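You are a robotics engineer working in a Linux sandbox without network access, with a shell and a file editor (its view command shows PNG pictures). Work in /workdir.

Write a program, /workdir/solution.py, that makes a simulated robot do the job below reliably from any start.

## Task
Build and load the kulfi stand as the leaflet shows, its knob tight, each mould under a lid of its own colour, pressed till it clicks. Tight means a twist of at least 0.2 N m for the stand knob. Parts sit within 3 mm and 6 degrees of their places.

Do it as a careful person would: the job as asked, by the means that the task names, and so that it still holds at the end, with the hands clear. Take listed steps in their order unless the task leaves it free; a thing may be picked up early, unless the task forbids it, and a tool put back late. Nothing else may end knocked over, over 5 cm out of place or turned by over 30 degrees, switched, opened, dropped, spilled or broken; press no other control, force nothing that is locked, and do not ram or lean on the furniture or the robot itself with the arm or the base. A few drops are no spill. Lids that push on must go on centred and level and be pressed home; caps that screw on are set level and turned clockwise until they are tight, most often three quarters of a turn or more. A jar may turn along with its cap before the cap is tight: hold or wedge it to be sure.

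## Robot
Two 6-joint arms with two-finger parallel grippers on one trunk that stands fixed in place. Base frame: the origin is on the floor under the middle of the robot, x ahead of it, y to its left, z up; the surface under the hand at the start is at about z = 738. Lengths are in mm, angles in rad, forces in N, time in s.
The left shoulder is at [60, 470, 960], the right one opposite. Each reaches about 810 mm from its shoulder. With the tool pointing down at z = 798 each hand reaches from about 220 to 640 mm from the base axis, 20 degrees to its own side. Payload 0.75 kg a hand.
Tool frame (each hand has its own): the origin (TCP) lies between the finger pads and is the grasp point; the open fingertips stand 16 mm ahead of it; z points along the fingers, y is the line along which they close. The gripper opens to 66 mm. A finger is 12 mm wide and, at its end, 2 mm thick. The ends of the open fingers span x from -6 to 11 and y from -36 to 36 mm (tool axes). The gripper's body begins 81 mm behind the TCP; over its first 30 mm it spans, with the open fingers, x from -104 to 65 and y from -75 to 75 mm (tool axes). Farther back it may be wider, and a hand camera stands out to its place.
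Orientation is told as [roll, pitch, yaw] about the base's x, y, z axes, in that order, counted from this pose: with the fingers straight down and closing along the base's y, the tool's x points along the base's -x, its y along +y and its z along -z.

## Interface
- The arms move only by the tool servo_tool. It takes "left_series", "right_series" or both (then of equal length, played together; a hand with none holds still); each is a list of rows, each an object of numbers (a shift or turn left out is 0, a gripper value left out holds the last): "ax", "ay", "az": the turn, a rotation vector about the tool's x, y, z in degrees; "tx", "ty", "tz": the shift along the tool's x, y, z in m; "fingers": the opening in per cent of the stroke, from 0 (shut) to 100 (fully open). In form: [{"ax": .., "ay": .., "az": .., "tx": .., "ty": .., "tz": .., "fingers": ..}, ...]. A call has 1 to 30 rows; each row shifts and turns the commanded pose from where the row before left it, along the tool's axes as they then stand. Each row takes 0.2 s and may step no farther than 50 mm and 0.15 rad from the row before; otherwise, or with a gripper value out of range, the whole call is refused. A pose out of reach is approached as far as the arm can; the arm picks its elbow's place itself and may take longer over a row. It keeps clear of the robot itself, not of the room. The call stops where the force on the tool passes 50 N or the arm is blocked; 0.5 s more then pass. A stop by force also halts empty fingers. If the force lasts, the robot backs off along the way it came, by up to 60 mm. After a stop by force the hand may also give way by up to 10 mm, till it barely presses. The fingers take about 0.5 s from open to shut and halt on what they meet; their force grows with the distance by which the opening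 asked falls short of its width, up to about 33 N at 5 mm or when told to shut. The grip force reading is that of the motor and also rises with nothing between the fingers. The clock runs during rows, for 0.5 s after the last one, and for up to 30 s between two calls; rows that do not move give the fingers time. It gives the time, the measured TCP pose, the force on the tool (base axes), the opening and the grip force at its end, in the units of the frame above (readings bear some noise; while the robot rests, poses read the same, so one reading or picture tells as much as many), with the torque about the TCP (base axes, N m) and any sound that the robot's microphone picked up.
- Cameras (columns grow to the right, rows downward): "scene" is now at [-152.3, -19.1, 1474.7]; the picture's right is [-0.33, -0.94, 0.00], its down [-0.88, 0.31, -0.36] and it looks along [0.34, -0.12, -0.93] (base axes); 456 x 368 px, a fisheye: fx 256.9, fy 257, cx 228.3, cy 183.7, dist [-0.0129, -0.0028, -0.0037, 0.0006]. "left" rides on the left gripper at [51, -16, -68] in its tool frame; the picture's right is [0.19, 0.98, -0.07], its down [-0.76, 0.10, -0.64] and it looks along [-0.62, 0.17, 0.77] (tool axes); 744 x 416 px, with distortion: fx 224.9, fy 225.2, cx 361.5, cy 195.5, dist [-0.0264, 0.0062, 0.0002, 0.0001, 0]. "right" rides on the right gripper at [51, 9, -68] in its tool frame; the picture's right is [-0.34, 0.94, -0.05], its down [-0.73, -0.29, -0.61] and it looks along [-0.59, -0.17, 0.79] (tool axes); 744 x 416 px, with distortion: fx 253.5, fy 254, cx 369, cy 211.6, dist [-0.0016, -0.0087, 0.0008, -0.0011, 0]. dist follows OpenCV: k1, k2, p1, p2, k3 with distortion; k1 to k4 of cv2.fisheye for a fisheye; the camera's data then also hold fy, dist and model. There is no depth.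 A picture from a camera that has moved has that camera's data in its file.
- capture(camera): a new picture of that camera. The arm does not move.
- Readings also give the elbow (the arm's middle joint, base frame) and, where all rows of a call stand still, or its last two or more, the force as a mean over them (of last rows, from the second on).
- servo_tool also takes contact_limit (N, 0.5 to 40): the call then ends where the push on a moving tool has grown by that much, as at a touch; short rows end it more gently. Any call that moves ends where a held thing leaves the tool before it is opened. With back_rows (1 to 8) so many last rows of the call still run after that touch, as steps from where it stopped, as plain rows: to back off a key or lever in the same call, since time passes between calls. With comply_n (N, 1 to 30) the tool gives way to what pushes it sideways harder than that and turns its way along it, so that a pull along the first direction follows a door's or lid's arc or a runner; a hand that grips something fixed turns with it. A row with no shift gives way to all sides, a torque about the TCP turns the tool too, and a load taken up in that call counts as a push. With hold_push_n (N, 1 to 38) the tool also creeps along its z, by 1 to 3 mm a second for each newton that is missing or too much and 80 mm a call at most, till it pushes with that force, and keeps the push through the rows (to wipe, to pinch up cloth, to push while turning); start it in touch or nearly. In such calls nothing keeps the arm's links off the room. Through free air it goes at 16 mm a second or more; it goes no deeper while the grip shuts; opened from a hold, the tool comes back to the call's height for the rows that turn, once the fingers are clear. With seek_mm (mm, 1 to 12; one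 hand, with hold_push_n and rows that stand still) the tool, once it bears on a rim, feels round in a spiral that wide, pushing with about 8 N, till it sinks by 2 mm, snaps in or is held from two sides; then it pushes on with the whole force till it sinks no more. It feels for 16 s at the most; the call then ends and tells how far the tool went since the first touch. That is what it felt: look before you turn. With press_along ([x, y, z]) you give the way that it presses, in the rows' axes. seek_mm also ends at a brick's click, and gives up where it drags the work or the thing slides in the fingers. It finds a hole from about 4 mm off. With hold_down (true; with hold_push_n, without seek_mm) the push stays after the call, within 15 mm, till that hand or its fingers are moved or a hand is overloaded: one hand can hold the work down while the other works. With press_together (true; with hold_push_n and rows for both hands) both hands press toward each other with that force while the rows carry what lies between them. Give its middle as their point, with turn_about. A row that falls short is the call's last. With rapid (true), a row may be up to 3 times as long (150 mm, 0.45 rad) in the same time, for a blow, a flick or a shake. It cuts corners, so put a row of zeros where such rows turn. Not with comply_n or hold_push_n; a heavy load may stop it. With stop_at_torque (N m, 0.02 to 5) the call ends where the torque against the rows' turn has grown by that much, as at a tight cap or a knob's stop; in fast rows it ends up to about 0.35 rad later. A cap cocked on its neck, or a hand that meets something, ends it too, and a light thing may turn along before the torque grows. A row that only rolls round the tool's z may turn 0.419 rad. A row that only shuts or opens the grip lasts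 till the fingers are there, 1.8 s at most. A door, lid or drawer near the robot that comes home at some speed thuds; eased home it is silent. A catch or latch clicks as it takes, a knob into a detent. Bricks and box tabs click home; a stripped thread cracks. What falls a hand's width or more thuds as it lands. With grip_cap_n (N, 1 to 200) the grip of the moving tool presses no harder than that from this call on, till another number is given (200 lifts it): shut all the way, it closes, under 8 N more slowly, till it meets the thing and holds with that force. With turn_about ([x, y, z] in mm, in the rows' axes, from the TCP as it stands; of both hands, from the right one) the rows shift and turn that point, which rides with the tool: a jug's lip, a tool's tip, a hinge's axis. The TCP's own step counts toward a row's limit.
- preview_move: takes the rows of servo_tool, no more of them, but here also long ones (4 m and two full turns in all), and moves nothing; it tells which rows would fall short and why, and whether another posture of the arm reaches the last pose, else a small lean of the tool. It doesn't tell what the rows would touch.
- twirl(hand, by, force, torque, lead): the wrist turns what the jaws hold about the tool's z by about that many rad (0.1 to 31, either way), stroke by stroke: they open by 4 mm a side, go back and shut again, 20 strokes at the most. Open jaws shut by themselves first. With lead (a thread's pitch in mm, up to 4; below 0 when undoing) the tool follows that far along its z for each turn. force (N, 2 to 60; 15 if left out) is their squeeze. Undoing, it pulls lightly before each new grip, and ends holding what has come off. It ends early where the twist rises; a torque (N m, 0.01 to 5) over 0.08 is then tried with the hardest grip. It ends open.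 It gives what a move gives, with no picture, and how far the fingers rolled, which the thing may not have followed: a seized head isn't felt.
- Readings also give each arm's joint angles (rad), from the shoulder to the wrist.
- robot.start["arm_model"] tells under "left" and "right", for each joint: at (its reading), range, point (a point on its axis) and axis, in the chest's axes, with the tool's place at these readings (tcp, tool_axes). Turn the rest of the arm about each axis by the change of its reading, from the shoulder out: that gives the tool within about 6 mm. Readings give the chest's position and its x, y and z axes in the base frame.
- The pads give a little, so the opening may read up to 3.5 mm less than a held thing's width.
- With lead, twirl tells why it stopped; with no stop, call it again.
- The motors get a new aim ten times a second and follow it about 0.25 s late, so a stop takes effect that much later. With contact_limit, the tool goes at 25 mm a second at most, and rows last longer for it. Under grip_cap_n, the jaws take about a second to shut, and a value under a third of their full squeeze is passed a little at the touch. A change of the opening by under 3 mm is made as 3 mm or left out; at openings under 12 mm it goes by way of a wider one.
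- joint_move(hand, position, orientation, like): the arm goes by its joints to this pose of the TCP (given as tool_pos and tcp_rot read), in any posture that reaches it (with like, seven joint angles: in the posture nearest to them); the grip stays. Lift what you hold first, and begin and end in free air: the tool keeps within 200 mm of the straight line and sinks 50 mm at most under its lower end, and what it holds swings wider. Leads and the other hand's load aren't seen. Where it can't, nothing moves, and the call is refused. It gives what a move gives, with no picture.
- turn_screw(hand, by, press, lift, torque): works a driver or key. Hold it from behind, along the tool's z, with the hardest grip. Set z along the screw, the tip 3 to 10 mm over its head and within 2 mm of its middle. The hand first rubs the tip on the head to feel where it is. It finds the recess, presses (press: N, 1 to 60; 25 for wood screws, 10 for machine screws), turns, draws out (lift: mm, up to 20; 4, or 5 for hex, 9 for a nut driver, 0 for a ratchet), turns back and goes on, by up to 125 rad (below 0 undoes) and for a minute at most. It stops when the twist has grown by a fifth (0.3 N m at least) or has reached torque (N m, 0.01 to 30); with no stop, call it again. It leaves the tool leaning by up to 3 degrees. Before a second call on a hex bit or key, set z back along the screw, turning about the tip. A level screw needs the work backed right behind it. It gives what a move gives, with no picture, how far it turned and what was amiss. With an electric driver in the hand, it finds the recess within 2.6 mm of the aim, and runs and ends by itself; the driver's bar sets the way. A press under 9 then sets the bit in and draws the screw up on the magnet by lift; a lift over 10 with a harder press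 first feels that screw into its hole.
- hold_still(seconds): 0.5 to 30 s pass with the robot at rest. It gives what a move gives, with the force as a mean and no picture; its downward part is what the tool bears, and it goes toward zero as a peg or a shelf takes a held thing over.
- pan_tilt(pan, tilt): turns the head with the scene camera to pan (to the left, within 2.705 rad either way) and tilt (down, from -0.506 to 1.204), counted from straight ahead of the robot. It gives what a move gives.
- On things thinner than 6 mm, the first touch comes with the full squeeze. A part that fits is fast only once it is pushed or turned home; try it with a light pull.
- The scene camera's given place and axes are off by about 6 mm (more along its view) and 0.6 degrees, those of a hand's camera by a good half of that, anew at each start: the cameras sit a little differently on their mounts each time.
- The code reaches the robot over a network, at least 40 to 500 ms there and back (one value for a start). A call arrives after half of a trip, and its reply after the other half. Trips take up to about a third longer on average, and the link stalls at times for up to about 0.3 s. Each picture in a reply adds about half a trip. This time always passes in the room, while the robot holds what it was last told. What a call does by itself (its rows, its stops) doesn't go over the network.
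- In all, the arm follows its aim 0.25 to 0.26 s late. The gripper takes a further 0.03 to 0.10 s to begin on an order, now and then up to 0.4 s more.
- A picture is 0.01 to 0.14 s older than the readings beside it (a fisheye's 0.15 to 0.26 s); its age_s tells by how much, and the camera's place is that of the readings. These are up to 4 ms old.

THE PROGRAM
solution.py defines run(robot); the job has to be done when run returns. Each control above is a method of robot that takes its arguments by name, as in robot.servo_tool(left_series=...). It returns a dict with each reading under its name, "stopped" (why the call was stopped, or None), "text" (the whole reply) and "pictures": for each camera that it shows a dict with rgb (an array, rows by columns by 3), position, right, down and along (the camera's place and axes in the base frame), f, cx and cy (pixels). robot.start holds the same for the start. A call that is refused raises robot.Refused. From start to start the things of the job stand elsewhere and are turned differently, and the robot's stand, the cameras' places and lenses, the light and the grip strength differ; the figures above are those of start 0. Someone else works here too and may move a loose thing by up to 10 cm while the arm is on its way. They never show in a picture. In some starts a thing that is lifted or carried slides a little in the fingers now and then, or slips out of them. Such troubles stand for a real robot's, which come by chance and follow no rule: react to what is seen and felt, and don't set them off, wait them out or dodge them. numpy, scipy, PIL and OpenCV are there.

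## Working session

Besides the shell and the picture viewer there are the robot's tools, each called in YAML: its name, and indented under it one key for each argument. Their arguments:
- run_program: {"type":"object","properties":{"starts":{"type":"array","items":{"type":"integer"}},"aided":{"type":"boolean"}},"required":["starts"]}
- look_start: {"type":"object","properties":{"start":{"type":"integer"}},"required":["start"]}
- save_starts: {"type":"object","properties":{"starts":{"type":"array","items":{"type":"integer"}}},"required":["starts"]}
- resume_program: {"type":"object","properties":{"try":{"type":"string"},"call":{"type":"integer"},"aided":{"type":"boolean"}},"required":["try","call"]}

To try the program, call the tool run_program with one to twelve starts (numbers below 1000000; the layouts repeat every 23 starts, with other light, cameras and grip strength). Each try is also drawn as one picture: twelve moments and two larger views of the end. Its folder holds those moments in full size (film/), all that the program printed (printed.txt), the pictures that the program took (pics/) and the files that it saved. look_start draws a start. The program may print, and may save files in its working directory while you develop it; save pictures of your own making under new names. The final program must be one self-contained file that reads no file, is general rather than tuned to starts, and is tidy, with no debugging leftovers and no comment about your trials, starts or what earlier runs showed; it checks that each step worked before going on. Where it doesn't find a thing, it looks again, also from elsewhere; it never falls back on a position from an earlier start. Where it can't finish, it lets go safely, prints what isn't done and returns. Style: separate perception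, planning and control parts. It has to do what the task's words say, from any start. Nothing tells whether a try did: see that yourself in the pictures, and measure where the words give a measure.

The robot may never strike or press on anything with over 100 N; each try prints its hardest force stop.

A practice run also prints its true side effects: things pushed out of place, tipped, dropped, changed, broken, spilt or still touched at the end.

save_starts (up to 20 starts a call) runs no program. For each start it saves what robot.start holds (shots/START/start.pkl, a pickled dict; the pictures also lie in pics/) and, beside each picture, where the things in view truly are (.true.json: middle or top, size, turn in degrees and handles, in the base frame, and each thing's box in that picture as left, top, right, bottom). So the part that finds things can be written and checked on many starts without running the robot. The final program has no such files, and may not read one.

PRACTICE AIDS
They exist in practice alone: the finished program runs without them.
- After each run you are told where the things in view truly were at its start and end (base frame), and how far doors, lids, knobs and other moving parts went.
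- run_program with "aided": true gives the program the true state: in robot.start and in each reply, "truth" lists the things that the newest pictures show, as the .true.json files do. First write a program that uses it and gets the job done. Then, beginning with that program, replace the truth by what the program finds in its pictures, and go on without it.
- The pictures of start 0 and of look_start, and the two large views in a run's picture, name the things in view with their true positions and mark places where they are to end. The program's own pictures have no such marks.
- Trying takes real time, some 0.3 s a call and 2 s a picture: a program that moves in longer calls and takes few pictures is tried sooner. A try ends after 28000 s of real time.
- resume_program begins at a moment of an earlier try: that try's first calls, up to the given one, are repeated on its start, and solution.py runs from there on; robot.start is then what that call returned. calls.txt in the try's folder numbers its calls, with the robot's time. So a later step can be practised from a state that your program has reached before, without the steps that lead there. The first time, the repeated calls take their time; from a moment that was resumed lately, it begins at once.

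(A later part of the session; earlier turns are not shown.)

```bash
cd /workdir && cat mk.sh && ls . src dev && wc -l src/*.py && cat src/a_geometry.py
```

```text
#!/bin/bash
cd /workdir; cat src/*.py "$@" > solution.py
.:
dev
mk.sh
mont.py
pics
runs
shots
solution.py
src
start0
tab.py
v

dev:
an1.py
an10.py
an11.py
an12.py
an13.py
an2.py
an3.py
an4.py
an5.py
an6.py
an7.py
an8.py
an9.py
cal.pkl
cam0.py
common.py
e1.py
e2.py
e3.py
e4.py
e5.py
e6.py
kin0.py
lib0.py
poses.pkl
t1.py
t2.py
t3.py
t4.py
t5.py

src:
a_geometry.py
b_vision.py
c_parts.py
d_survey.py
e_planning.py
f_control.py
  165 src/a_geometry.py
  245 src/b_vision.py
  118 src/c_parts.py
  199 src/d_survey.py
   63 src/e_planning.py
   83 src/f_control.py
  873 total
"""Builds and loads the kulfi stand.

Lengths are in mm and angles in rad. Part measures are given for a disc of 162 mm and are
multiplied by the scale that is found at run time.
"""
import itertools
from collections import namedtuple

import cv2
import numpy as np
from scipy.spatial.transform import Rotation

# ----------------------------------------------------------------------------------------------
# Geometry and arm kinematics
# ----------------------------------------------------------------------------------------------

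UP = np.array([0.0, 0.0, 1.0])
TOOL_DOWN = np.diag([-1.0, 1.0, -1.0])
DEG = np.pi / 180
HANDS = ("left", "right")


def turn(vector):
    """Rotation matrix of a rotation vector (or a stack of them)."""
    return Rotation.from_rotvec(vector).as_matrix()


def turn_vector(matrix):
    return Rotation.from_matrix(matrix).as_rotvec()


def about(axis, angle):
    """Rotation matrices about the coordinate axis 0, 1 or 2, for any shape of angles."""
    cos, sin = np.cos(angle), np.sin(angle)
    i, j = (axis + 1) % 3, (axis + 2) % 3
    matrix = np.zeros(np.shape(angle) + (3, 3))
    matrix[..., axis, axis] = 1
    matrix[..., i, i] = matrix[..., j, j] = cos
    matrix[..., j, i], matrix[..., i, j] = sin, -sin
    return matrix


def heading(angle):
    """Level unit vectors for angles counted from the base's x axis."""
    return np.stack([np.cos(angle), np.sin(angle), np.zeros(np.shape(angle))], -1)


def bearing(vector):
    return np.arctan2(vector[1], vector[0])


def wrap(angle, period=2 * np.pi):
    return (angle + period / 2) % period - period / 2


def length(vector):
    return np.linalg.norm(vector, axis=-1)


def unit(vector):
    return vector / np.maximum(length(vector), 1e-9)[..., None]


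def level(vector):
    return np.asarray(vector) * [1.0, 1.0, 0.0]


def swing(start, end):
    """The shortest rotation that takes one direction into another."""
    normal = np.cross(start, end)
    return turn(unit(normal) * np.arctan2(length(normal), np.dot(start, end)))


class Pose(namedtuple("Pose", "p R")):
    """A place and the axes that go with it."""

    def __matmul__(self, other):
        return Pose(self.at(other.p), self.R @ other.R)

    def at(self, local):
        return self.p + np.asarray(local, float) @ self.R.T

    def local(self, point):
        return (np.asarray(point, float) - self.p) @ self.R

    def inverse(self):
        return Pose(-self.p @ self.R, self.R.T)

    def moved(self, shift):
        return Pose(self.p + shift, self.R)


def upright(point, yaw=0.0):
    return Pose(np.array(point, float), about(2, yaw))


def tool_axes(yaw, lean=0.0):
    """Fingers down with a level closing line, leaning so that their tips point toward yaw."""
    return about(2, yaw) @ about(1, -lean) @ TOOL_DOWN


class Kinematics:
    """A six-joint arm with a spherical wrist, measured off the robot's own arm model."""

    MOVING = [0, 1, 3, 4, 5, 6]
    LEAST_BEND = 0.33       # of the elbow and of the wrist

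    def __init__(self, model, chest):
        points = np.array(model["point"]) + chest
        mirror = np.sign(model["axis"][0][2])
        self.signs = np.array([mirror, 1, 1, mirror, 1, mirror])
        self.limits = np.array(model["range"])[self.MOVING]
        self.shoulder = points[1]
        angles = self.joints(model["at"])
        self.upper = (points[3] - points[1]) @ about(2, angles[0]) @ about(1, angles[1]) * [1, 0, 1]
        self.fore = length(points[5] - points[3])
        self.hand = length(np.array(model["tcp"]) + chest - points[5])

    def joints(self, reading):
        return np.array(reading)[self.MOVING] * self.signs

    def chain(self, q):
        """Tool pose, joint axes and points on them, for one set of angles or a stack of them."""
        waist = about(2, q[..., 0])
        upper = waist @ about(1, q[..., 1])
        fore = upper @ about(1, q[..., 2])
        rolled = fore @ about(2, q[..., 3])
        tool = rolled @ about(1, q[..., 4]) @ about(2, q[..., 5])
        elbow = self.shoulder + upper @ self.upper
        wrist = elbow + fore[..., 2] * self.fore
        shoulder = np.broadcast_to(self.shoulder, elbow.shape)
        axes = [waist[..., 2], waist[..., 1], waist[..., 1], fore[..., 2], rolled[..., 1], tool[..., 2]]
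        points = [shoulder, shoulder, elbow, wrist, wrist, wrist]
        return Pose(wrist + tool[..., 2] * self.hand, tool), np.stack(axes, -2), np.stack(points, -2)

    def forward(self, q):
        return self.chain(q)[0]

    def jacobian(self, q, point):
        """Shift of a point on the tool (three rows) and the tool's turn (three rows) by joint."""
        _, axes, points = self.chain(q)
        return np.concatenate([np.cross(axes, point[..., None, :] - points), axes], -1).swapaxes(-1, -2)

    def inverse(self, pose):
        """Elbow-up joint angles for a tool pose; out of reach, those of the stretched arm."""
        wrist = pose.p - pose.R[:, 2] * self.hand - self.shoulder
        upper = length(self.upper)
        span = min(length(wrist), (upper + self.fore) * np.cos(0.8 * self.LEAST_BEND / 2))
        slope = np.arctan2(length(wrist[:2]), wrist[2])
        rise = np.arccos(np.clip((upper**2 + span**2 - self.fore**2) / (2 * upper * span), -1, 1))
        fall = np.arccos(np.clip((self.fore**2 + span**2 - upper**2) / (2 * self.fore * span), -1, 1))
        waist = bearing(wrist)
        shoulder = slope - rise - np.arctan2(self.upper[0], self.upper[2])
        rest = (about(2, waist) @ about(1, slope + fall)).T @ pose.R
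        return np.array([waist, shoulder, slope + fall - shoulder, np.arctan2(rest[1, 2], rest[0, 2]),
                         np.arccos(np.clip(rest[2, 2], -1, 1)), np.arctan2(rest[2, 1], -rest[2, 0])])

    def margin(self, q):
        """The least angle that any joint has to spare; negative for the stretched arm."""
        low, high = (self.limits + [0.04, -0.04]).T
        low[2] = np.arctan2(self.upper[0], self.upper[2]) + self.LEAST_BEND
        low[3], high[3], low[4] = -2.2, 2.2, self.LEAST_BEND
        return min((q - low).min(), (high - q).min())
```

```bash
cd /workdir && cat src/b_vision.py src/c_parts.py
```

```text
# ----------------------------------------------------------------------------------------------
# Perception: pictures, outlines of round parts and how to fit them
# ----------------------------------------------------------------------------------------------

COLOURS = ("yellow", "pink", "green")

# Mixes of red, green and blue that are high inside an outline and low outside of it.
CHANNELS = {
    "yellow": (0.45, 0.45, -0.9),
    "pink": (0.9, -1.35, 0.45),
    "green": (-1.1, 1.4, -0.3),
    "yellow fill": (0.2, 0.4, 1.0),
    "pink fill": (0.1, 0.8, 0.3),
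    "green fill": (0.6, 0.3, 0.1),
    "light": (0.33, 0.34, 0.33),
    "dark": (-0.33, -0.34, -0.33),
}


def sample(image, pixels, outside=0.0):
    """Values of an image at pixels of any shape, interpolated."""
    flat = pixels.reshape(-1, 2).astype(np.float32)
    count = len(flat)
    grid = np.pad(flat, ((0, -count % 256), (0, 0))).reshape(-1, 256, 2)
    values = cv2.remap(image, grid, None, cv2.INTER_LINEAR, borderValue=(outside,) * 4)
    return values.reshape((-1,) + image.shape[2:])[:count].reshape(pixels.shape[:-1] + image.shape[2:])


class View:
    """A picture with its lens, its pose and the mask of pixels that nothing known hides."""

    def __init__(self, picture):
        self.rgb = picture["rgb"].astype(np.float32)
        left, _, right = np.linalg.svd(np.column_stack([picture[k] for k in ("right", "down", "along")]))
        self.pose = Pose(np.array(picture["position"], float), left @ right)
        self.focal = np.array([picture["f"], picture.get("fy", picture["f"])])
        self.centre = np.array([picture["cx"], picture["cy"]])
        self.distortion = np.array(picture.get("dist", np.zeros(5)), float)
        self.fisheye = picture.get("model") == "fisheye"
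        self.clear = np.pad(np.ones(np.subtract(self.rgb.shape[:2], 6), np.float32), 3)
        self.model = self.state = None      # what carries the camera, and how that stood
        self.masks = {}
        self.gradients = {}

    def project(self, points):
        return self.pixels(self.pose.local(points))

    def pixels(self, local):
        """Pixels of points that are given in the camera's own frame."""
        x, y, z = np.moveaxis(local, -1, 0)
        if self.fisheye:
            radius = np.hypot(x, y) + 1e-9
            angle = np.arctan2(radius, z)
            gain = angle * np.polyval([*self.distortion[::-1], 1], angle**2) / radius
            return local[..., :2] * gain[..., None] * self.focal + self.centre
        x, y = x / np.maximum(z, 0.1), y / np.maximum(z, 0.1)
        k1, k2, p1, p2, k3 = self.distortion
        square = np.minimum(x * x + y * y, 1.3 * np.sum((self.centre / self.focal) ** 2))
        bound = square / (x * x + y * y + 1e-12)
        gain = 1 + square * (k1 + square * (k2 + square * k3)) + 2 * bound * (p1 * y + p2 * x)
        return np.stack([x * gain + p2 * square, y * gain + p1 * square], -1) * self.focal + self.centre

    def rays(self, pixels):
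        lens = np.array([[self.focal[0], 0, self.centre[0]], [0, self.focal[1], self.centre[1]], [0, 0, 1]])
        undistort = cv2.fisheye.undistortPoints if self.fisheye else cv2.undistortPoints
        flat = undistort(np.array(pixels, float).reshape(-1, 1, 2), lens, self.distortion).reshape(-1, 2)
        return unit(np.column_stack([flat, np.ones(len(flat))]) @ self.pose.R.T)

    def on_plane(self, pixels, height):
        rays = self.rays(pixels)
        return self.pose.p + rays * ((height - self.pose.p[2]) / np.minimum(rays[:, 2], -1e-3))[:, None]

    def pixel_size(self, point):
        return length(point - self.pose.p) / self.focal[0]

    def visible(self, pixels):
        return sample(self.clear, pixels) > 0.99

    def hull(self, points, grow=0):
        """Mask of the convex body with these corners, grown by some pixels."""
        outline = cv2.convexHull(np.clip(self.project(points), -5000, 5000).round().astype(np.int32))
        mask = cv2.fillConvexPoly(np.zeros(self.clear.shape, np.uint8), outline, 1)
        if grow:
            cv2.polylines(mask, [outline], True, 1, 2 * grow)
        return mask > 0

    def gradient(self, channel, blur):
        if (channel, blur) not in self.gradients:
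            if channel in self.masks:
                image = self.masks[channel].astype(np.float32) * 20
            elif channel == "any":
                image = self.rgb @ np.float32([[0.33, 1.2, 0.5], [0.34, -1.2, 0.5], [0.33, 0, -1.0]])
            else:
                image = (self.rgb @ np.float32(CHANNELS[channel]))[..., None]
            image = cv2.GaussianBlur(image, (0, 0), blur)
            self.gradients[channel, blur] = [
                np.atleast_3d(cv2.Sobel(image, cv2.CV_32F, 1 - k, k, scale=1 / 8)) for k in (0, 1)]
        return self.gradients[channel, blur]

    def edge_strength(self, pixels, normals, channels, blur):
        """Fall per pixel along each point's outward normal; pixels is [point, trial, 2]."""
        strength = np.zeros(pixels.shape[:2], np.float32)
        for channel in set(channels):
            chosen = channels == channel
            slopes = self.gradient(channel, blur)
            fall = -sum(sample(slopes[k], pixels[chosen]) * normals[chosen, k, None, None] for k in (0, 1))
            strength[chosen] = length(fall) if channel == "any" else fall[..., 0]
        return strength


class Ring(namedtuple("Ring", "radius z channel side slope middle count", defaults=(0, 0.0, (0.0, 0.0), 32))):
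    """A circle round a part's axis. Seen from above, side 1 keeps its near arc and -1 its far arc."""

    def trace(self, eye):
        outward = heading((np.arange(self.count) + 0.5) * 2 * np.pi / self.count)
        points = outward * self.radius + [*self.middle, self.z]
        facing = np.sum((outward - self.slope * UP) * (eye - points), axis=1)
        keep = facing * self.side * (eye[2] - self.z) >= 0
        return points[keep], np.cross(UP, outward[keep]), outward[keep]


class Flank(namedtuple("Flank", "low_radius low high_radius high channel count", defaults=(5,))):
    """The two straight sides that a cone or cylinder shows to the eye."""

    def trace(self, eye):
        slope = (self.high_radius - self.low_radius) / (self.high - self.low)
        ratio = (self.low_radius + slope * (eye[2] - self.low)) / max(length(eye[:2]), 1e-6)
        count = self.count if abs(ratio) < 0.9 else 0
        sides = bearing(eye) + np.arccos(np.clip(ratio, -1, 1)) * np.repeat([-1, 1], count)
        rise = np.tile((np.arange(count) + 0.5) / self.count * (self.high - self.low), 2)[:, None]
        outward = heading(sides)
        return outward * (self.low_radius + slope * rise) + UP * (self.low + rise), UP + slope * outward, outward


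class Line(namedtuple("Line", "start end outward channel count", defaults=(8,))):
    """A straight edge."""

    def trace(self, eye):
        along = np.subtract(self.end, self.start)
        points = self.start + along * ((np.arange(self.count) + 0.5) / self.count)[:, None]
        return points, np.tile(unit(along), (self.count, 1)), np.tile(self.outward, (self.count, 1))


Outline = namedtuple("Outline", "points normals channels")
Match = namedtuple("Match", "score pose")
Fit = namedtuple("Fit", "pose support seen")
SIZE_DOUBT = 0.004


def outline(view, shape, pose, scale):
    """A shape's edge points in its own frame, with their outward normals in the picture."""
    traces = [edge.trace(pose.local(view.pose.p) / scale) for edge in shape]
    points, along, outward = (np.concatenate(column) for column in zip(*traces))
    points = points * scale
    pixels = view.project(pose.at(points))
    normals = unit(view.project(pose.at(points + 0.1 * along)) - pixels)[:, ::-1] * [1, -1]
    normals *= np.sign(np.sum(normals * (view.project(pose.at(points + 0.1 * outward)) - pixels), 1))[:, None]
    return Outline(points, normals, np.repeat([edge.channel for edge in shape], [len(t[0]) for t in traces]))


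def match_scores(view, shape, pose, scale, shifts, blur=1.4, hidden=0.3):
    """How well the outline lies on edges (up to 1) for each shift of the pose."""
    model = outline(view, shape, pose, scale)
    pixels = view.project(pose.at(model.points)[:, None] + shifts)
    strength = np.tanh(view.edge_strength(pixels, model.normals, model.channels, blur) * blur / 7)
    return np.where(view.visible(pixels), strength, hidden).mean(axis=0)


def level_grid(radius, step):
    ticks = step * np.arange(-int(radius / step), int(radius / step) + 1)
    grid = np.stack(np.meshgrid(ticks, ticks, 0.0), -1).reshape(-1, 3)
    return grid[length(grid) <= radius]


def search(view, shape, axes, scale, places, count=1, **matching):
    """The places, among the given ones, where a shape matches best, as (score, pose)."""
    scores = np.zeros(len(places))
    cells = np.round((places[:, :2] - places[:, :2].mean(axis=0)) / (0.2 * length(places.mean(axis=0) - view.pose.p)))
    for cell in np.unique(cells, axis=0):
        inside = (cells == cell).all(axis=1)
        middle = places[inside].mean(axis=0)
        scores[inside] = match_scores(view, shape, Pose(middle, axes), scale, places[inside] - middle, **matching)
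    found = []
    for _ in range(count):
        best = scores.argmax()
        found.append(Match(scores[best], Pose(places[best], axes)))
        scores[length(places - places[best]) < 30] = -1
    return found


def best_first(matches):
    return sorted(matches, key=lambda match: -match.score)


def nearest_edges(view, model, pixels, reach, floor):
    """For each outline point, the offset along its normal to the best edge, and whether it has one."""
    offsets = np.arange(-reach - 0.5, reach + 0.6, 0.5)
    trials = pixels[:, None] + model.normals[:, None] * offsets[:, None]
    strength = view.edge_strength(trials, model.normals, model.channels, 0.7) * view.visible(trials)
    before, middle, after = strength[:, :-2], strength[:, 1:-1], strength[:, 2:]
    peaks = (middle > before) & (middle >= after) & (middle > floor) & (before * after != 0)
    best = np.argmax(peaks * middle / (1 + (offsets[1:-1] / reach) ** 2), axis=1)
    before, middle, after, found = (a[np.arange(len(best)), best] for a in (before, middle, after, peaks))
    between = 0.25 * (after - before) / np.maximum(2 * middle - before - after, 1e-6)
    return np.where(found, offsets[best + 1] + between, 0.0), found


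def edge_slopes(view, points, normals, centre):
    """How far edge points move along their normals as their body shifts, turns or grows about a centre."""
    moved = view.project(points[:, None] + 0.01 * np.eye(3)) - view.project(points)[:, None]
    by_shift = np.einsum("nkc,nc->nk", moved, normals) / 0.01
    arms = points - centre
    return np.column_stack([by_shift, np.cross(arms, by_shift), np.sum(arms * by_shift, axis=1)])


def fit(views, shape, pose, scale, shift=(30, 30, 30), tilt=0.0, spin=0.0, pivot=0.0, floor=1.5,
        reaches=(4, 3, 2, 2)):
    """Moves a shape onto the edges in some pictures.

    shift, tilt and spin say how far it may be off; it turns about its axis' point at height pivot.
    support is the share of the visible outline that lies on edges, seen the share that is visible.
    """
    prior = np.diag(1 / np.square(np.maximum([*shift, tilt, tilt, spin, SIZE_DOUBT], 1e-6)))
    total = np.zeros(7)
    for reach in reaches:
        centre = pose.at(pivot * scale * UP)
        rows = []
        for view in views:
            model = outline(view, shape, pose, scale * (1 + total[6]))
            points = pose.at(model.points - total[6] * pivot * scale * UP)
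            pixels = view.project(points)
            rows.append((edge_slopes(view, points, model.normals, centre), view.visible(pixels),
                         *nearest_edges(view, model, pixels, reach, floor)))
        slopes, visible, offsets, found = (np.concatenate(column) for column in zip(*rows))
        errors = np.zeros(len(offsets))
        for spread in (reach, reach / 2, reach / 4, reach / 4):
            weighted = slopes.T * (found / (1 + (errors / spread) ** 2) / 0.5**2)
            step = np.linalg.solve(weighted @ slopes + prior, weighted @ offsets - prior @ total)
            errors = offsets - slopes @ step
        total += step
        rotation = turn(step[3:6])
        pose = Pose(centre + step[:3] + rotation @ (pose.p - centre), rotation @ pose.R)
    return Fit(pose, np.sum(found & visible & (abs(errors) < 0.9)) / max(visible.sum(), 1), visible.mean())


# ----------------------------------------------------------------------------------------------
# Perception: the parts
# ----------------------------------------------------------------------------------------------

TABLE_TINT = (1.0, 0.97, 0.92)

# Hue in degrees, how far it spreads, the least saturation, and the share of white in a mould's filling.
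HUES = {"yellow": (44, 14, 0.32, 0.55), "pink": (338, 22, 0.14, 0.87), "green": (102, 32, 0.16, 0.62)}

HOLE_RING = 58.6
HOLE_PLACES = HOLE_RING * heading(np.arange(6) * np.pi / 3)


def cone(low_radius, low, high_radius, high, channel, count=32):
    """The silhouette of a cone or cylinder."""
    slope = (high_radius - low_radius) / (high - low)
    return [Ring(high_radius, high, channel, -1, slope, count=count),
            Ring(low_radius, low, channel, 1, slope, count=count),
            Flank(low_radius, low, high_radius, high, channel, 1 + int(count * (high - low) / high_radius / 9))]


def hole_edges(middle, channel="dark"):
    return [Ring(15.7, z, channel, side, middle=middle[:2], count=20) for z, side in ((3, 1), (0, -1))]


# profile: (radius, height) from the foot up; body: the cone that shows from afar; focus: height of
# the edges that place it best; grip: (radius, height) where the pads take it; edges: what shows from
# near by, with "own" for the part's colour.
Kind = namedtuple("Kind", "name profile body focus grip edges wobble size_doubt")
BASE = Kind("base", [(80.7, 0), (80.7, 7), (3.7, 7), (3.7, 79)], (80.7, 0, 80.7, 7), 7, (3.7, 58),
            [Ring(80.7, 6.5, "any", -1, count=96)], 0.001, 0.005)
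TUBE = Kind("tube", [(10.3, 0), (10.3, 42)], (10.3, 0, 10.3, 42), 42, (10.3, 30),
            cone(10.3, 0, 10.3, 42, "any", 24) + [Ring(4, 42, "dark", count=24)], 0.005, 0.02)
DISC = Kind("disc", [(81.2, 0), (81.2, 3), (11.3, 3), (11.3, 16.7)], None, 3, (11.3, 9),
            [Ring(81.2, 3, "light", count=64)] + [edge for place in HOLE_PLACES for edge in hole_edges(place)], 0.002, 0.001)
KNOB = Kind("knob", [(8.5, 0), (8.5, 10), (13.2, 10), (13.2, 24.5)], (12, 6, 13, 24.5), 18, (12.8, 15),
            cone(12.7, 8.5, 12.5, 22.5, "dark"), 0.005, 0.02)
MOULD = Kind("mould", [(9, 0), (12.5, 30), (16, 60), (20, 92)], (12.5, 30, 19.5, 92), 91, (18.5, 80),
             [Ring(18, 90.7, "own fill"), Flank(13, 35, 19, 86, "own", 8)], 0.01, 0.02)
LID = Kind("lid", [(22.7, 0), (22.7, 11), (6.3, 11), (6.3, 20)], (22.7, 0, 22.7, 11), 5, (6.3, 15),
           cone(22.7, 0, 22.7, 10.5, "own"), 0.2, 0.02)


class Part:
    """One part of the kit and where it is believed to be; its origin is the middle of its foot."""

    def __init__(self, kind, colour=None, scale=1.06, pose=None):
        self.kind, self.colour, self.scale, self.pose = kind, colour, scale, pose
        self.edges = [edge._replace(channel=edge.channel.replace("own", colour or "")) for edge in kind.edges]

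    def __str__(self):
        return f"{self.colour or ''} {self.kind.name}".strip()

    def at(self, height):
        """The point on the part's axis at a height of its profile."""
        return self.pose.at(height * self.scale * UP)

    def surface(self):
        """Points on the part's surface, in its own frame."""
        around = heading(np.arange(12) * np.pi / 6)
        return self.scale * np.concatenate([around * radius + UP * z for radius, z in self.kind.profile])


def table_places(height, step):
    """A grid over the part of the table on which things may stand."""
    return np.stack(np.meshgrid(np.arange(240, 730, step), np.arange(-470, 590, step), height), -1).reshape(-1, 3)


def ramp(value, low, high):
    return np.clip((value - low) / (high - low), 0, 1)


def paint_masks(view, table):
    """Adds to a view of the whole table, as channels, which pixels may belong to which part."""
    shades = sample(view.rgb, view.project(table_places(table, 10.0)))
    table_colour = np.median(shades[shades.sum(axis=1) > np.median(shades.sum(axis=1))], axis=0)
    balanced = view.rgb / table_colour * np.float32(TABLE_TINT)
    hue, saturation, value = np.moveaxis(cv2.cvtColor(balanced, cv2.COLOR_RGB2HSV), -1, 0)
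    for colour, (middle, spread, least, paleness) in HUES.items():
        paint = ramp(abs(wrap(hue - middle, 360)), spread + 10, spread) * ramp(saturation / least, 0.7, 1.3)
        view.masks[colour + " paint"] = paint
        view.masks[colour + " pale"] = paint * ramp(balanced.min(axis=2) / paleness, 0.65, 1.0)
    view.masks["tube"] = 2 * value
    view.masks["base"] = ramp(length(view.rgb / table_colour - 1), 0.1, 0.45)
    view.masks["knob"] = ramp(value, 0.52, 0.36) * ramp(saturation, 0.5, 0.3)


def spot(view, part, table, count=1):
    """The likeliest places of a part in a view of the whole table."""
    places = table_places(table + 5, 4.0)
    if part.kind is DISC:
        return best_first(match for yaw in np.arange(5) * 12 * DEG
                          for match in search(view, part.edges, about(2, yaw), part.scale, places, blur=0.9))[:1]
    shape = cone(*part.kind.body, part.colour + " paint" if part.colour else part.kind.name, 24)
    if part.kind is MOULD:
        shape.append(Ring(18, 91, part.colour + " pale", count=40))
    return search(view, shape, np.eye(3), part.scale, places, count, blur=1.2, hidden=0.1)


def blank_out(view, part, grow=1):
    view.clear[view.hull(part.pose.at(part.surface()), grow)] = 0


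def spot_kit(view, table):
    """All parts, roughly placed. Each one that is found is blanked out before the next is sought."""
    disc = Part(DISC)
    pose = spot(view, disc, table)[0].pose
    scale = max(np.arange(0.92, 1.2, 0.02), key=lambda scale: search(
        view, disc.edges, pose.R, scale, pose.p + level_grid(8, 2), blur=0.9)[0].score)
    parts = []
    for kind in (DISC, MOULD, LID, BASE, KNOB, TUBE):
        for colour in COLOURS if kind in (MOULD, LID) else [None]:
            for match in spot(view, Part(kind, colour, scale), table, 2 if colour else 1):
                parts.append(Part(kind, colour, scale, match.pose))
                blank_out(view, parts[-1])
    return parts
```

```bash
cd /workdir && cat src/d_survey.py
```

```text
# ----------------------------------------------------------------------------------------------
# Perception: the survey, which places the parts and finds the errors of arms and cameras
# ----------------------------------------------------------------------------------------------

OPEN = 66.0

# Sections of a finger in the tool frame: z, the span in x, the span in y beyond the opening.
FINGER = [(16, (-2, 7), (0, 3)), (8, (-5, 10), (0, 6)), (0, (-8, 12), (1, 9)), (-16, (-13, 15), (3, 16)),
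          (-36, (-20, 20), (5, 24)), (-58, (-22, 25), (5, 30))]


def finger_points(gap, side):
    return np.array([(x, side * (gap / 2 + y), z) for z, xs, ys in FINGER for x in xs for y in ys], float)


def finger_edges(gap):
    edges = []
    for side in (-1, 1):
        for ends, outward in (([(-2.3, 0.2, 14), (-19.9, 4.95, -36)], (-1, -side, 0)),
                              ([(0, 0, 16.3), (5, 0, 16.3)], (0, -side, 1)),
                              ([(8.7, 3.2, 14), (14.9, 15.6, -16)], (1, 0, 0))):
            edges.append(Line(*np.add(ends, [0, gap / 2, 0]) * [1, side, 1], outward, "dark"))
    return edges


def read_pose(reading, hand):
    axes = Rotation.from_euler("xyz", reading[f"{hand}_tcp_rot"]).as_matrix() @ TOOL_DOWN
    return Pose(np.array(reading[f"{hand}_tool_pos"], float), axes)


class ArmModel(Kinematics):
    """Where an arm's tool and camera truly are when its joints read q."""

    # Likely size of its errors: joint offsets, shift of the shoulder, shift and turn of the camera.
    DOUBTS = np.repeat([0.012, 0.035, 7.0, 0.3, 0.006], 3)

    def __init__(self, start, hand):
        super().__init__(start["arm_model"][hand], np.array(start["chest position"]))
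        self.given_mount = read_pose(start, hand).inverse() @ View(start["pictures"][hand]).pose
        self.mount_shift = np.zeros(3)
        self.errors = np.zeros(len(self.DOUBTS))

    def tool(self, q):
        return self.forward(q + self.errors[:6]).moved(self.errors[6:9])

    def angles(self, pose):
        return self.inverse(pose.moved(-self.errors[6:9])) - self.errors[:6]

    def mount(self):
        return Pose(self.errors[9:12], turn(self.errors[12:])) @ self.given_mount.moved(self.mount_shift)

    def camera(self, q):
        return self.tool(q) @ self.mount()

    def view(self, picture, gap):
        """A picture of this hand's camera, in its true pose and with the fingers blanked out."""
        view = View(picture)
        view.model, view.state = self, self.inverse(view.pose @ self.given_mount.inverse())
        view.pose = self.mount()
        for side in (-1, 1):
            view.clear[view.hull(finger_points(gap, side), 2)] = 0
        view.pose = self.camera(view.state)
        return view

    def find_mount(self, pictures, read_poses):
        """Places the camera on the hand by where the open fingers show in its pictures."""
        views = [View(picture) for picture in pictures]
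        mounts = [pose.inverse() @ view.pose for pose, view in zip(read_poses, views)]
        self.given_mount = Pose(np.median([mount.p for mount in mounts], axis=0),
                                Rotation.from_matrix([mount.R for mount in mounts]).mean().as_matrix())
        for view in views:
            view.pose = self.given_mount
        edges, origin = finger_edges(OPEN), upright(np.zeros(3))
        shifts = np.concatenate([level_grid(15, 1.0) + z * UP for z in range(-16, 17, 2)])
        best = sum(match_scores(view, edges, origin, 1, shifts, blur=3) for view in views).argmax()
        self.mount_shift = -fit(views, edges, origin.moved(shifts[best]), 1, floor=4, reaches=(8, 5, 3, 2)).pose.p


class HeadModel:
    """Where the scene camera truly is."""

    DOUBTS = np.repeat([7.0, 0.01], 3)

    def __init__(self):
        self.errors = np.zeros(len(self.DOUBTS))

    def camera(self, given):
        return Pose(given.p + self.errors[:3], turn(self.errors[3:]) @ given.R)

    def view(self, picture):
        view = View(picture)
        view.model, view.state = self, view.pose
        view.pose = self.camera(view.state)
        return view


Sighting = namedtuple("Sighting", "view part points normals pixels")


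def in_view(view, part, farthest=480.0):
    local = view.pose.local(part.at(part.kind.focus))
    return length(local) < farthest and local[2] > 0 and np.all(abs(view.pixels(local) / view.centre - 1) < 1.1)


def align(view, parts):
    """Shifts and turns a view's pose till the parts in it match best as a group."""
    shifts = level_grid(75, 3.5)
    turned = [Pose(view.pose.p, about(2, yaw) @ view.pose.R) for yaw in np.array([-5, -2.5, 0, 2.5, 5]) * DEG]
    matches = []
    for view.pose in turned:
        scores = sum(match_scores(view, part.edges, part.pose, part.scale, shifts, blur=2.5, hidden=0.2)
                     * {"disc": 5, "base": 2}.get(part.kind.name, 1) for part in parts)
        matches.append(Match(scores.max(), view.pose.moved(-shifts[scores.argmax()])))
    view.pose = best_first(matches)[0].pose


def sight(view, parts, radius):
    """The edges of those parts that show clearly within a radius of where they should be."""
    for part in parts:
        step = view.pixel_size(part.pose.p)
        guess = search(view, part.edges, part.pose.R, part.scale, part.pose.p + level_grid(radius, step))[0].pose
        found = fit([view], part.edges, guess, part.scale, (8, 8, 8), 0.1 if part.kind is LID else 0.03,
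                    0.1 * (part.kind is DISC), part.kind.focus, reaches=(3 + 4 / max(step, 1), 4, 3, 2))
        if found.support > 0.6 and found.seen > 0.5:
            model = outline(view, part.edges, found.pose, part.scale)
            pixels = view.project(found.pose.at(model.points))
            offsets, good = nearest_edges(view, model, pixels, 1.5, 1.5)
            yield Sighting(view, part, model.points[good] / part.scale, model.normals[good],
                           (pixels + model.normals * offsets[:, None])[good])


def camera_slopes(view):
    """Shift and turn of a view's camera by each error of its model."""
    model, errors = view.model, view.model.errors
    columns = []
    for model.errors in errors + 1e-6 * np.eye(len(errors)):
        pose = model.camera(view.state)
        columns.append(np.concatenate([pose.p - view.pose.p, turn_vector(pose.R @ view.pose.R.T)]) / 1e-6)
    model.errors = errors
    return np.transpose(columns)


def adjust(sightings, models, parts, rounds=4):
    """Bundle adjustment of the models' errors, the parts' poses and their common scale."""
    sizes = [len(model.errors) for model in models] + [7] * len(parts)
    index = dict(zip(models + parts, np.split(np.arange(sum(sizes)), np.cumsum(sizes)[:-1])))
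    heights = [index[part][2] for part in parts]
    together = (np.eye(len(parts)) - 1 / len(parts)) / 4.0**2
    for spread in np.geomspace(20, 0.7, rounds):
        doubts = [model.DOUBTS for model in models] + [
            [30, 30, 30, *[part.kind.wobble] * 2, 0.1 if part.kind is DISC else 1e-6, part.kind.size_doubt]
            for part in parts]
        values = [model.errors for model in models] + [
            [0, 0, 0, *np.cross(UP, part.pose.R[:, 2]), 0] for part in parts]
        weights = 1 / np.concatenate(doubts + [[0.03]]) ** 2
        system, pull = np.diag(weights), -weights * np.concatenate(values + [[0]])
        system[np.ix_(heights, heights)] += together
        pull[heights] -= together @ [part.pose.p[2] for part in parts]
        for view, group in itertools.groupby(sightings, key=lambda sighting: sighting.view):
            view.pose = view.model.camera(view.state)
            by_errors = camera_slopes(view)
            for _, part, local, normals, pixels in group:
                points = part.pose.at(local * part.scale)
                offsets = np.sum((pixels - view.project(points)) * normals, axis=1)
                by_part = edge_slopes(view, points, normals, part.at(part.kind.focus))
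                by_camera = -edge_slopes(view, points, normals, view.pose.p)[:, :6] @ by_errors
                slopes = np.hstack([by_camera, by_part, by_part[:, 6:]])
                weighted = slopes.T / (1 + (offsets / spread) ** 2) / (2.0 if view.fisheye else 1.0) ** 2
                columns = np.concatenate([index[view.model], index[part], [-1]])
                system[np.ix_(columns, columns)] += weighted @ slopes
                pull[columns] += weighted @ offsets
        step = np.linalg.solve(system, pull)
        for model in models:
            model.errors = model.errors + step[index[model]]
        for part in parts:
            focus = part.at(part.kind.focus) + step[index[part][:3]]
            axes = turn(step[index[part][3:6]]) @ part.pose.R
            part.scale *= 1 + step[-1]
            part.pose = Pose(focus - axes[:, 2] * part.kind.focus * part.scale, axes)


def calibrate(scene, views, parts):
    """Refines parts and models from the survey's pictures; returns the sightings that it rests on."""
    models = list(dict.fromkeys(view.model for view in [scene] + views))
    overview = list(sight(scene, parts, 0))
    for rough in (True, False, False):
        sightings = list(overview)
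        for view in views:
            view.pose = view.model.camera(view.state)
            shown = [part for part in parts if in_view(view, part)]
            if rough and shown:
                align(view, shown)
            sightings += sight(view, shown, 12 if rough else 6)
            if rough:
                adjust(sightings, models, parts)
        adjust(sightings, models, parts)
    return sightings
```

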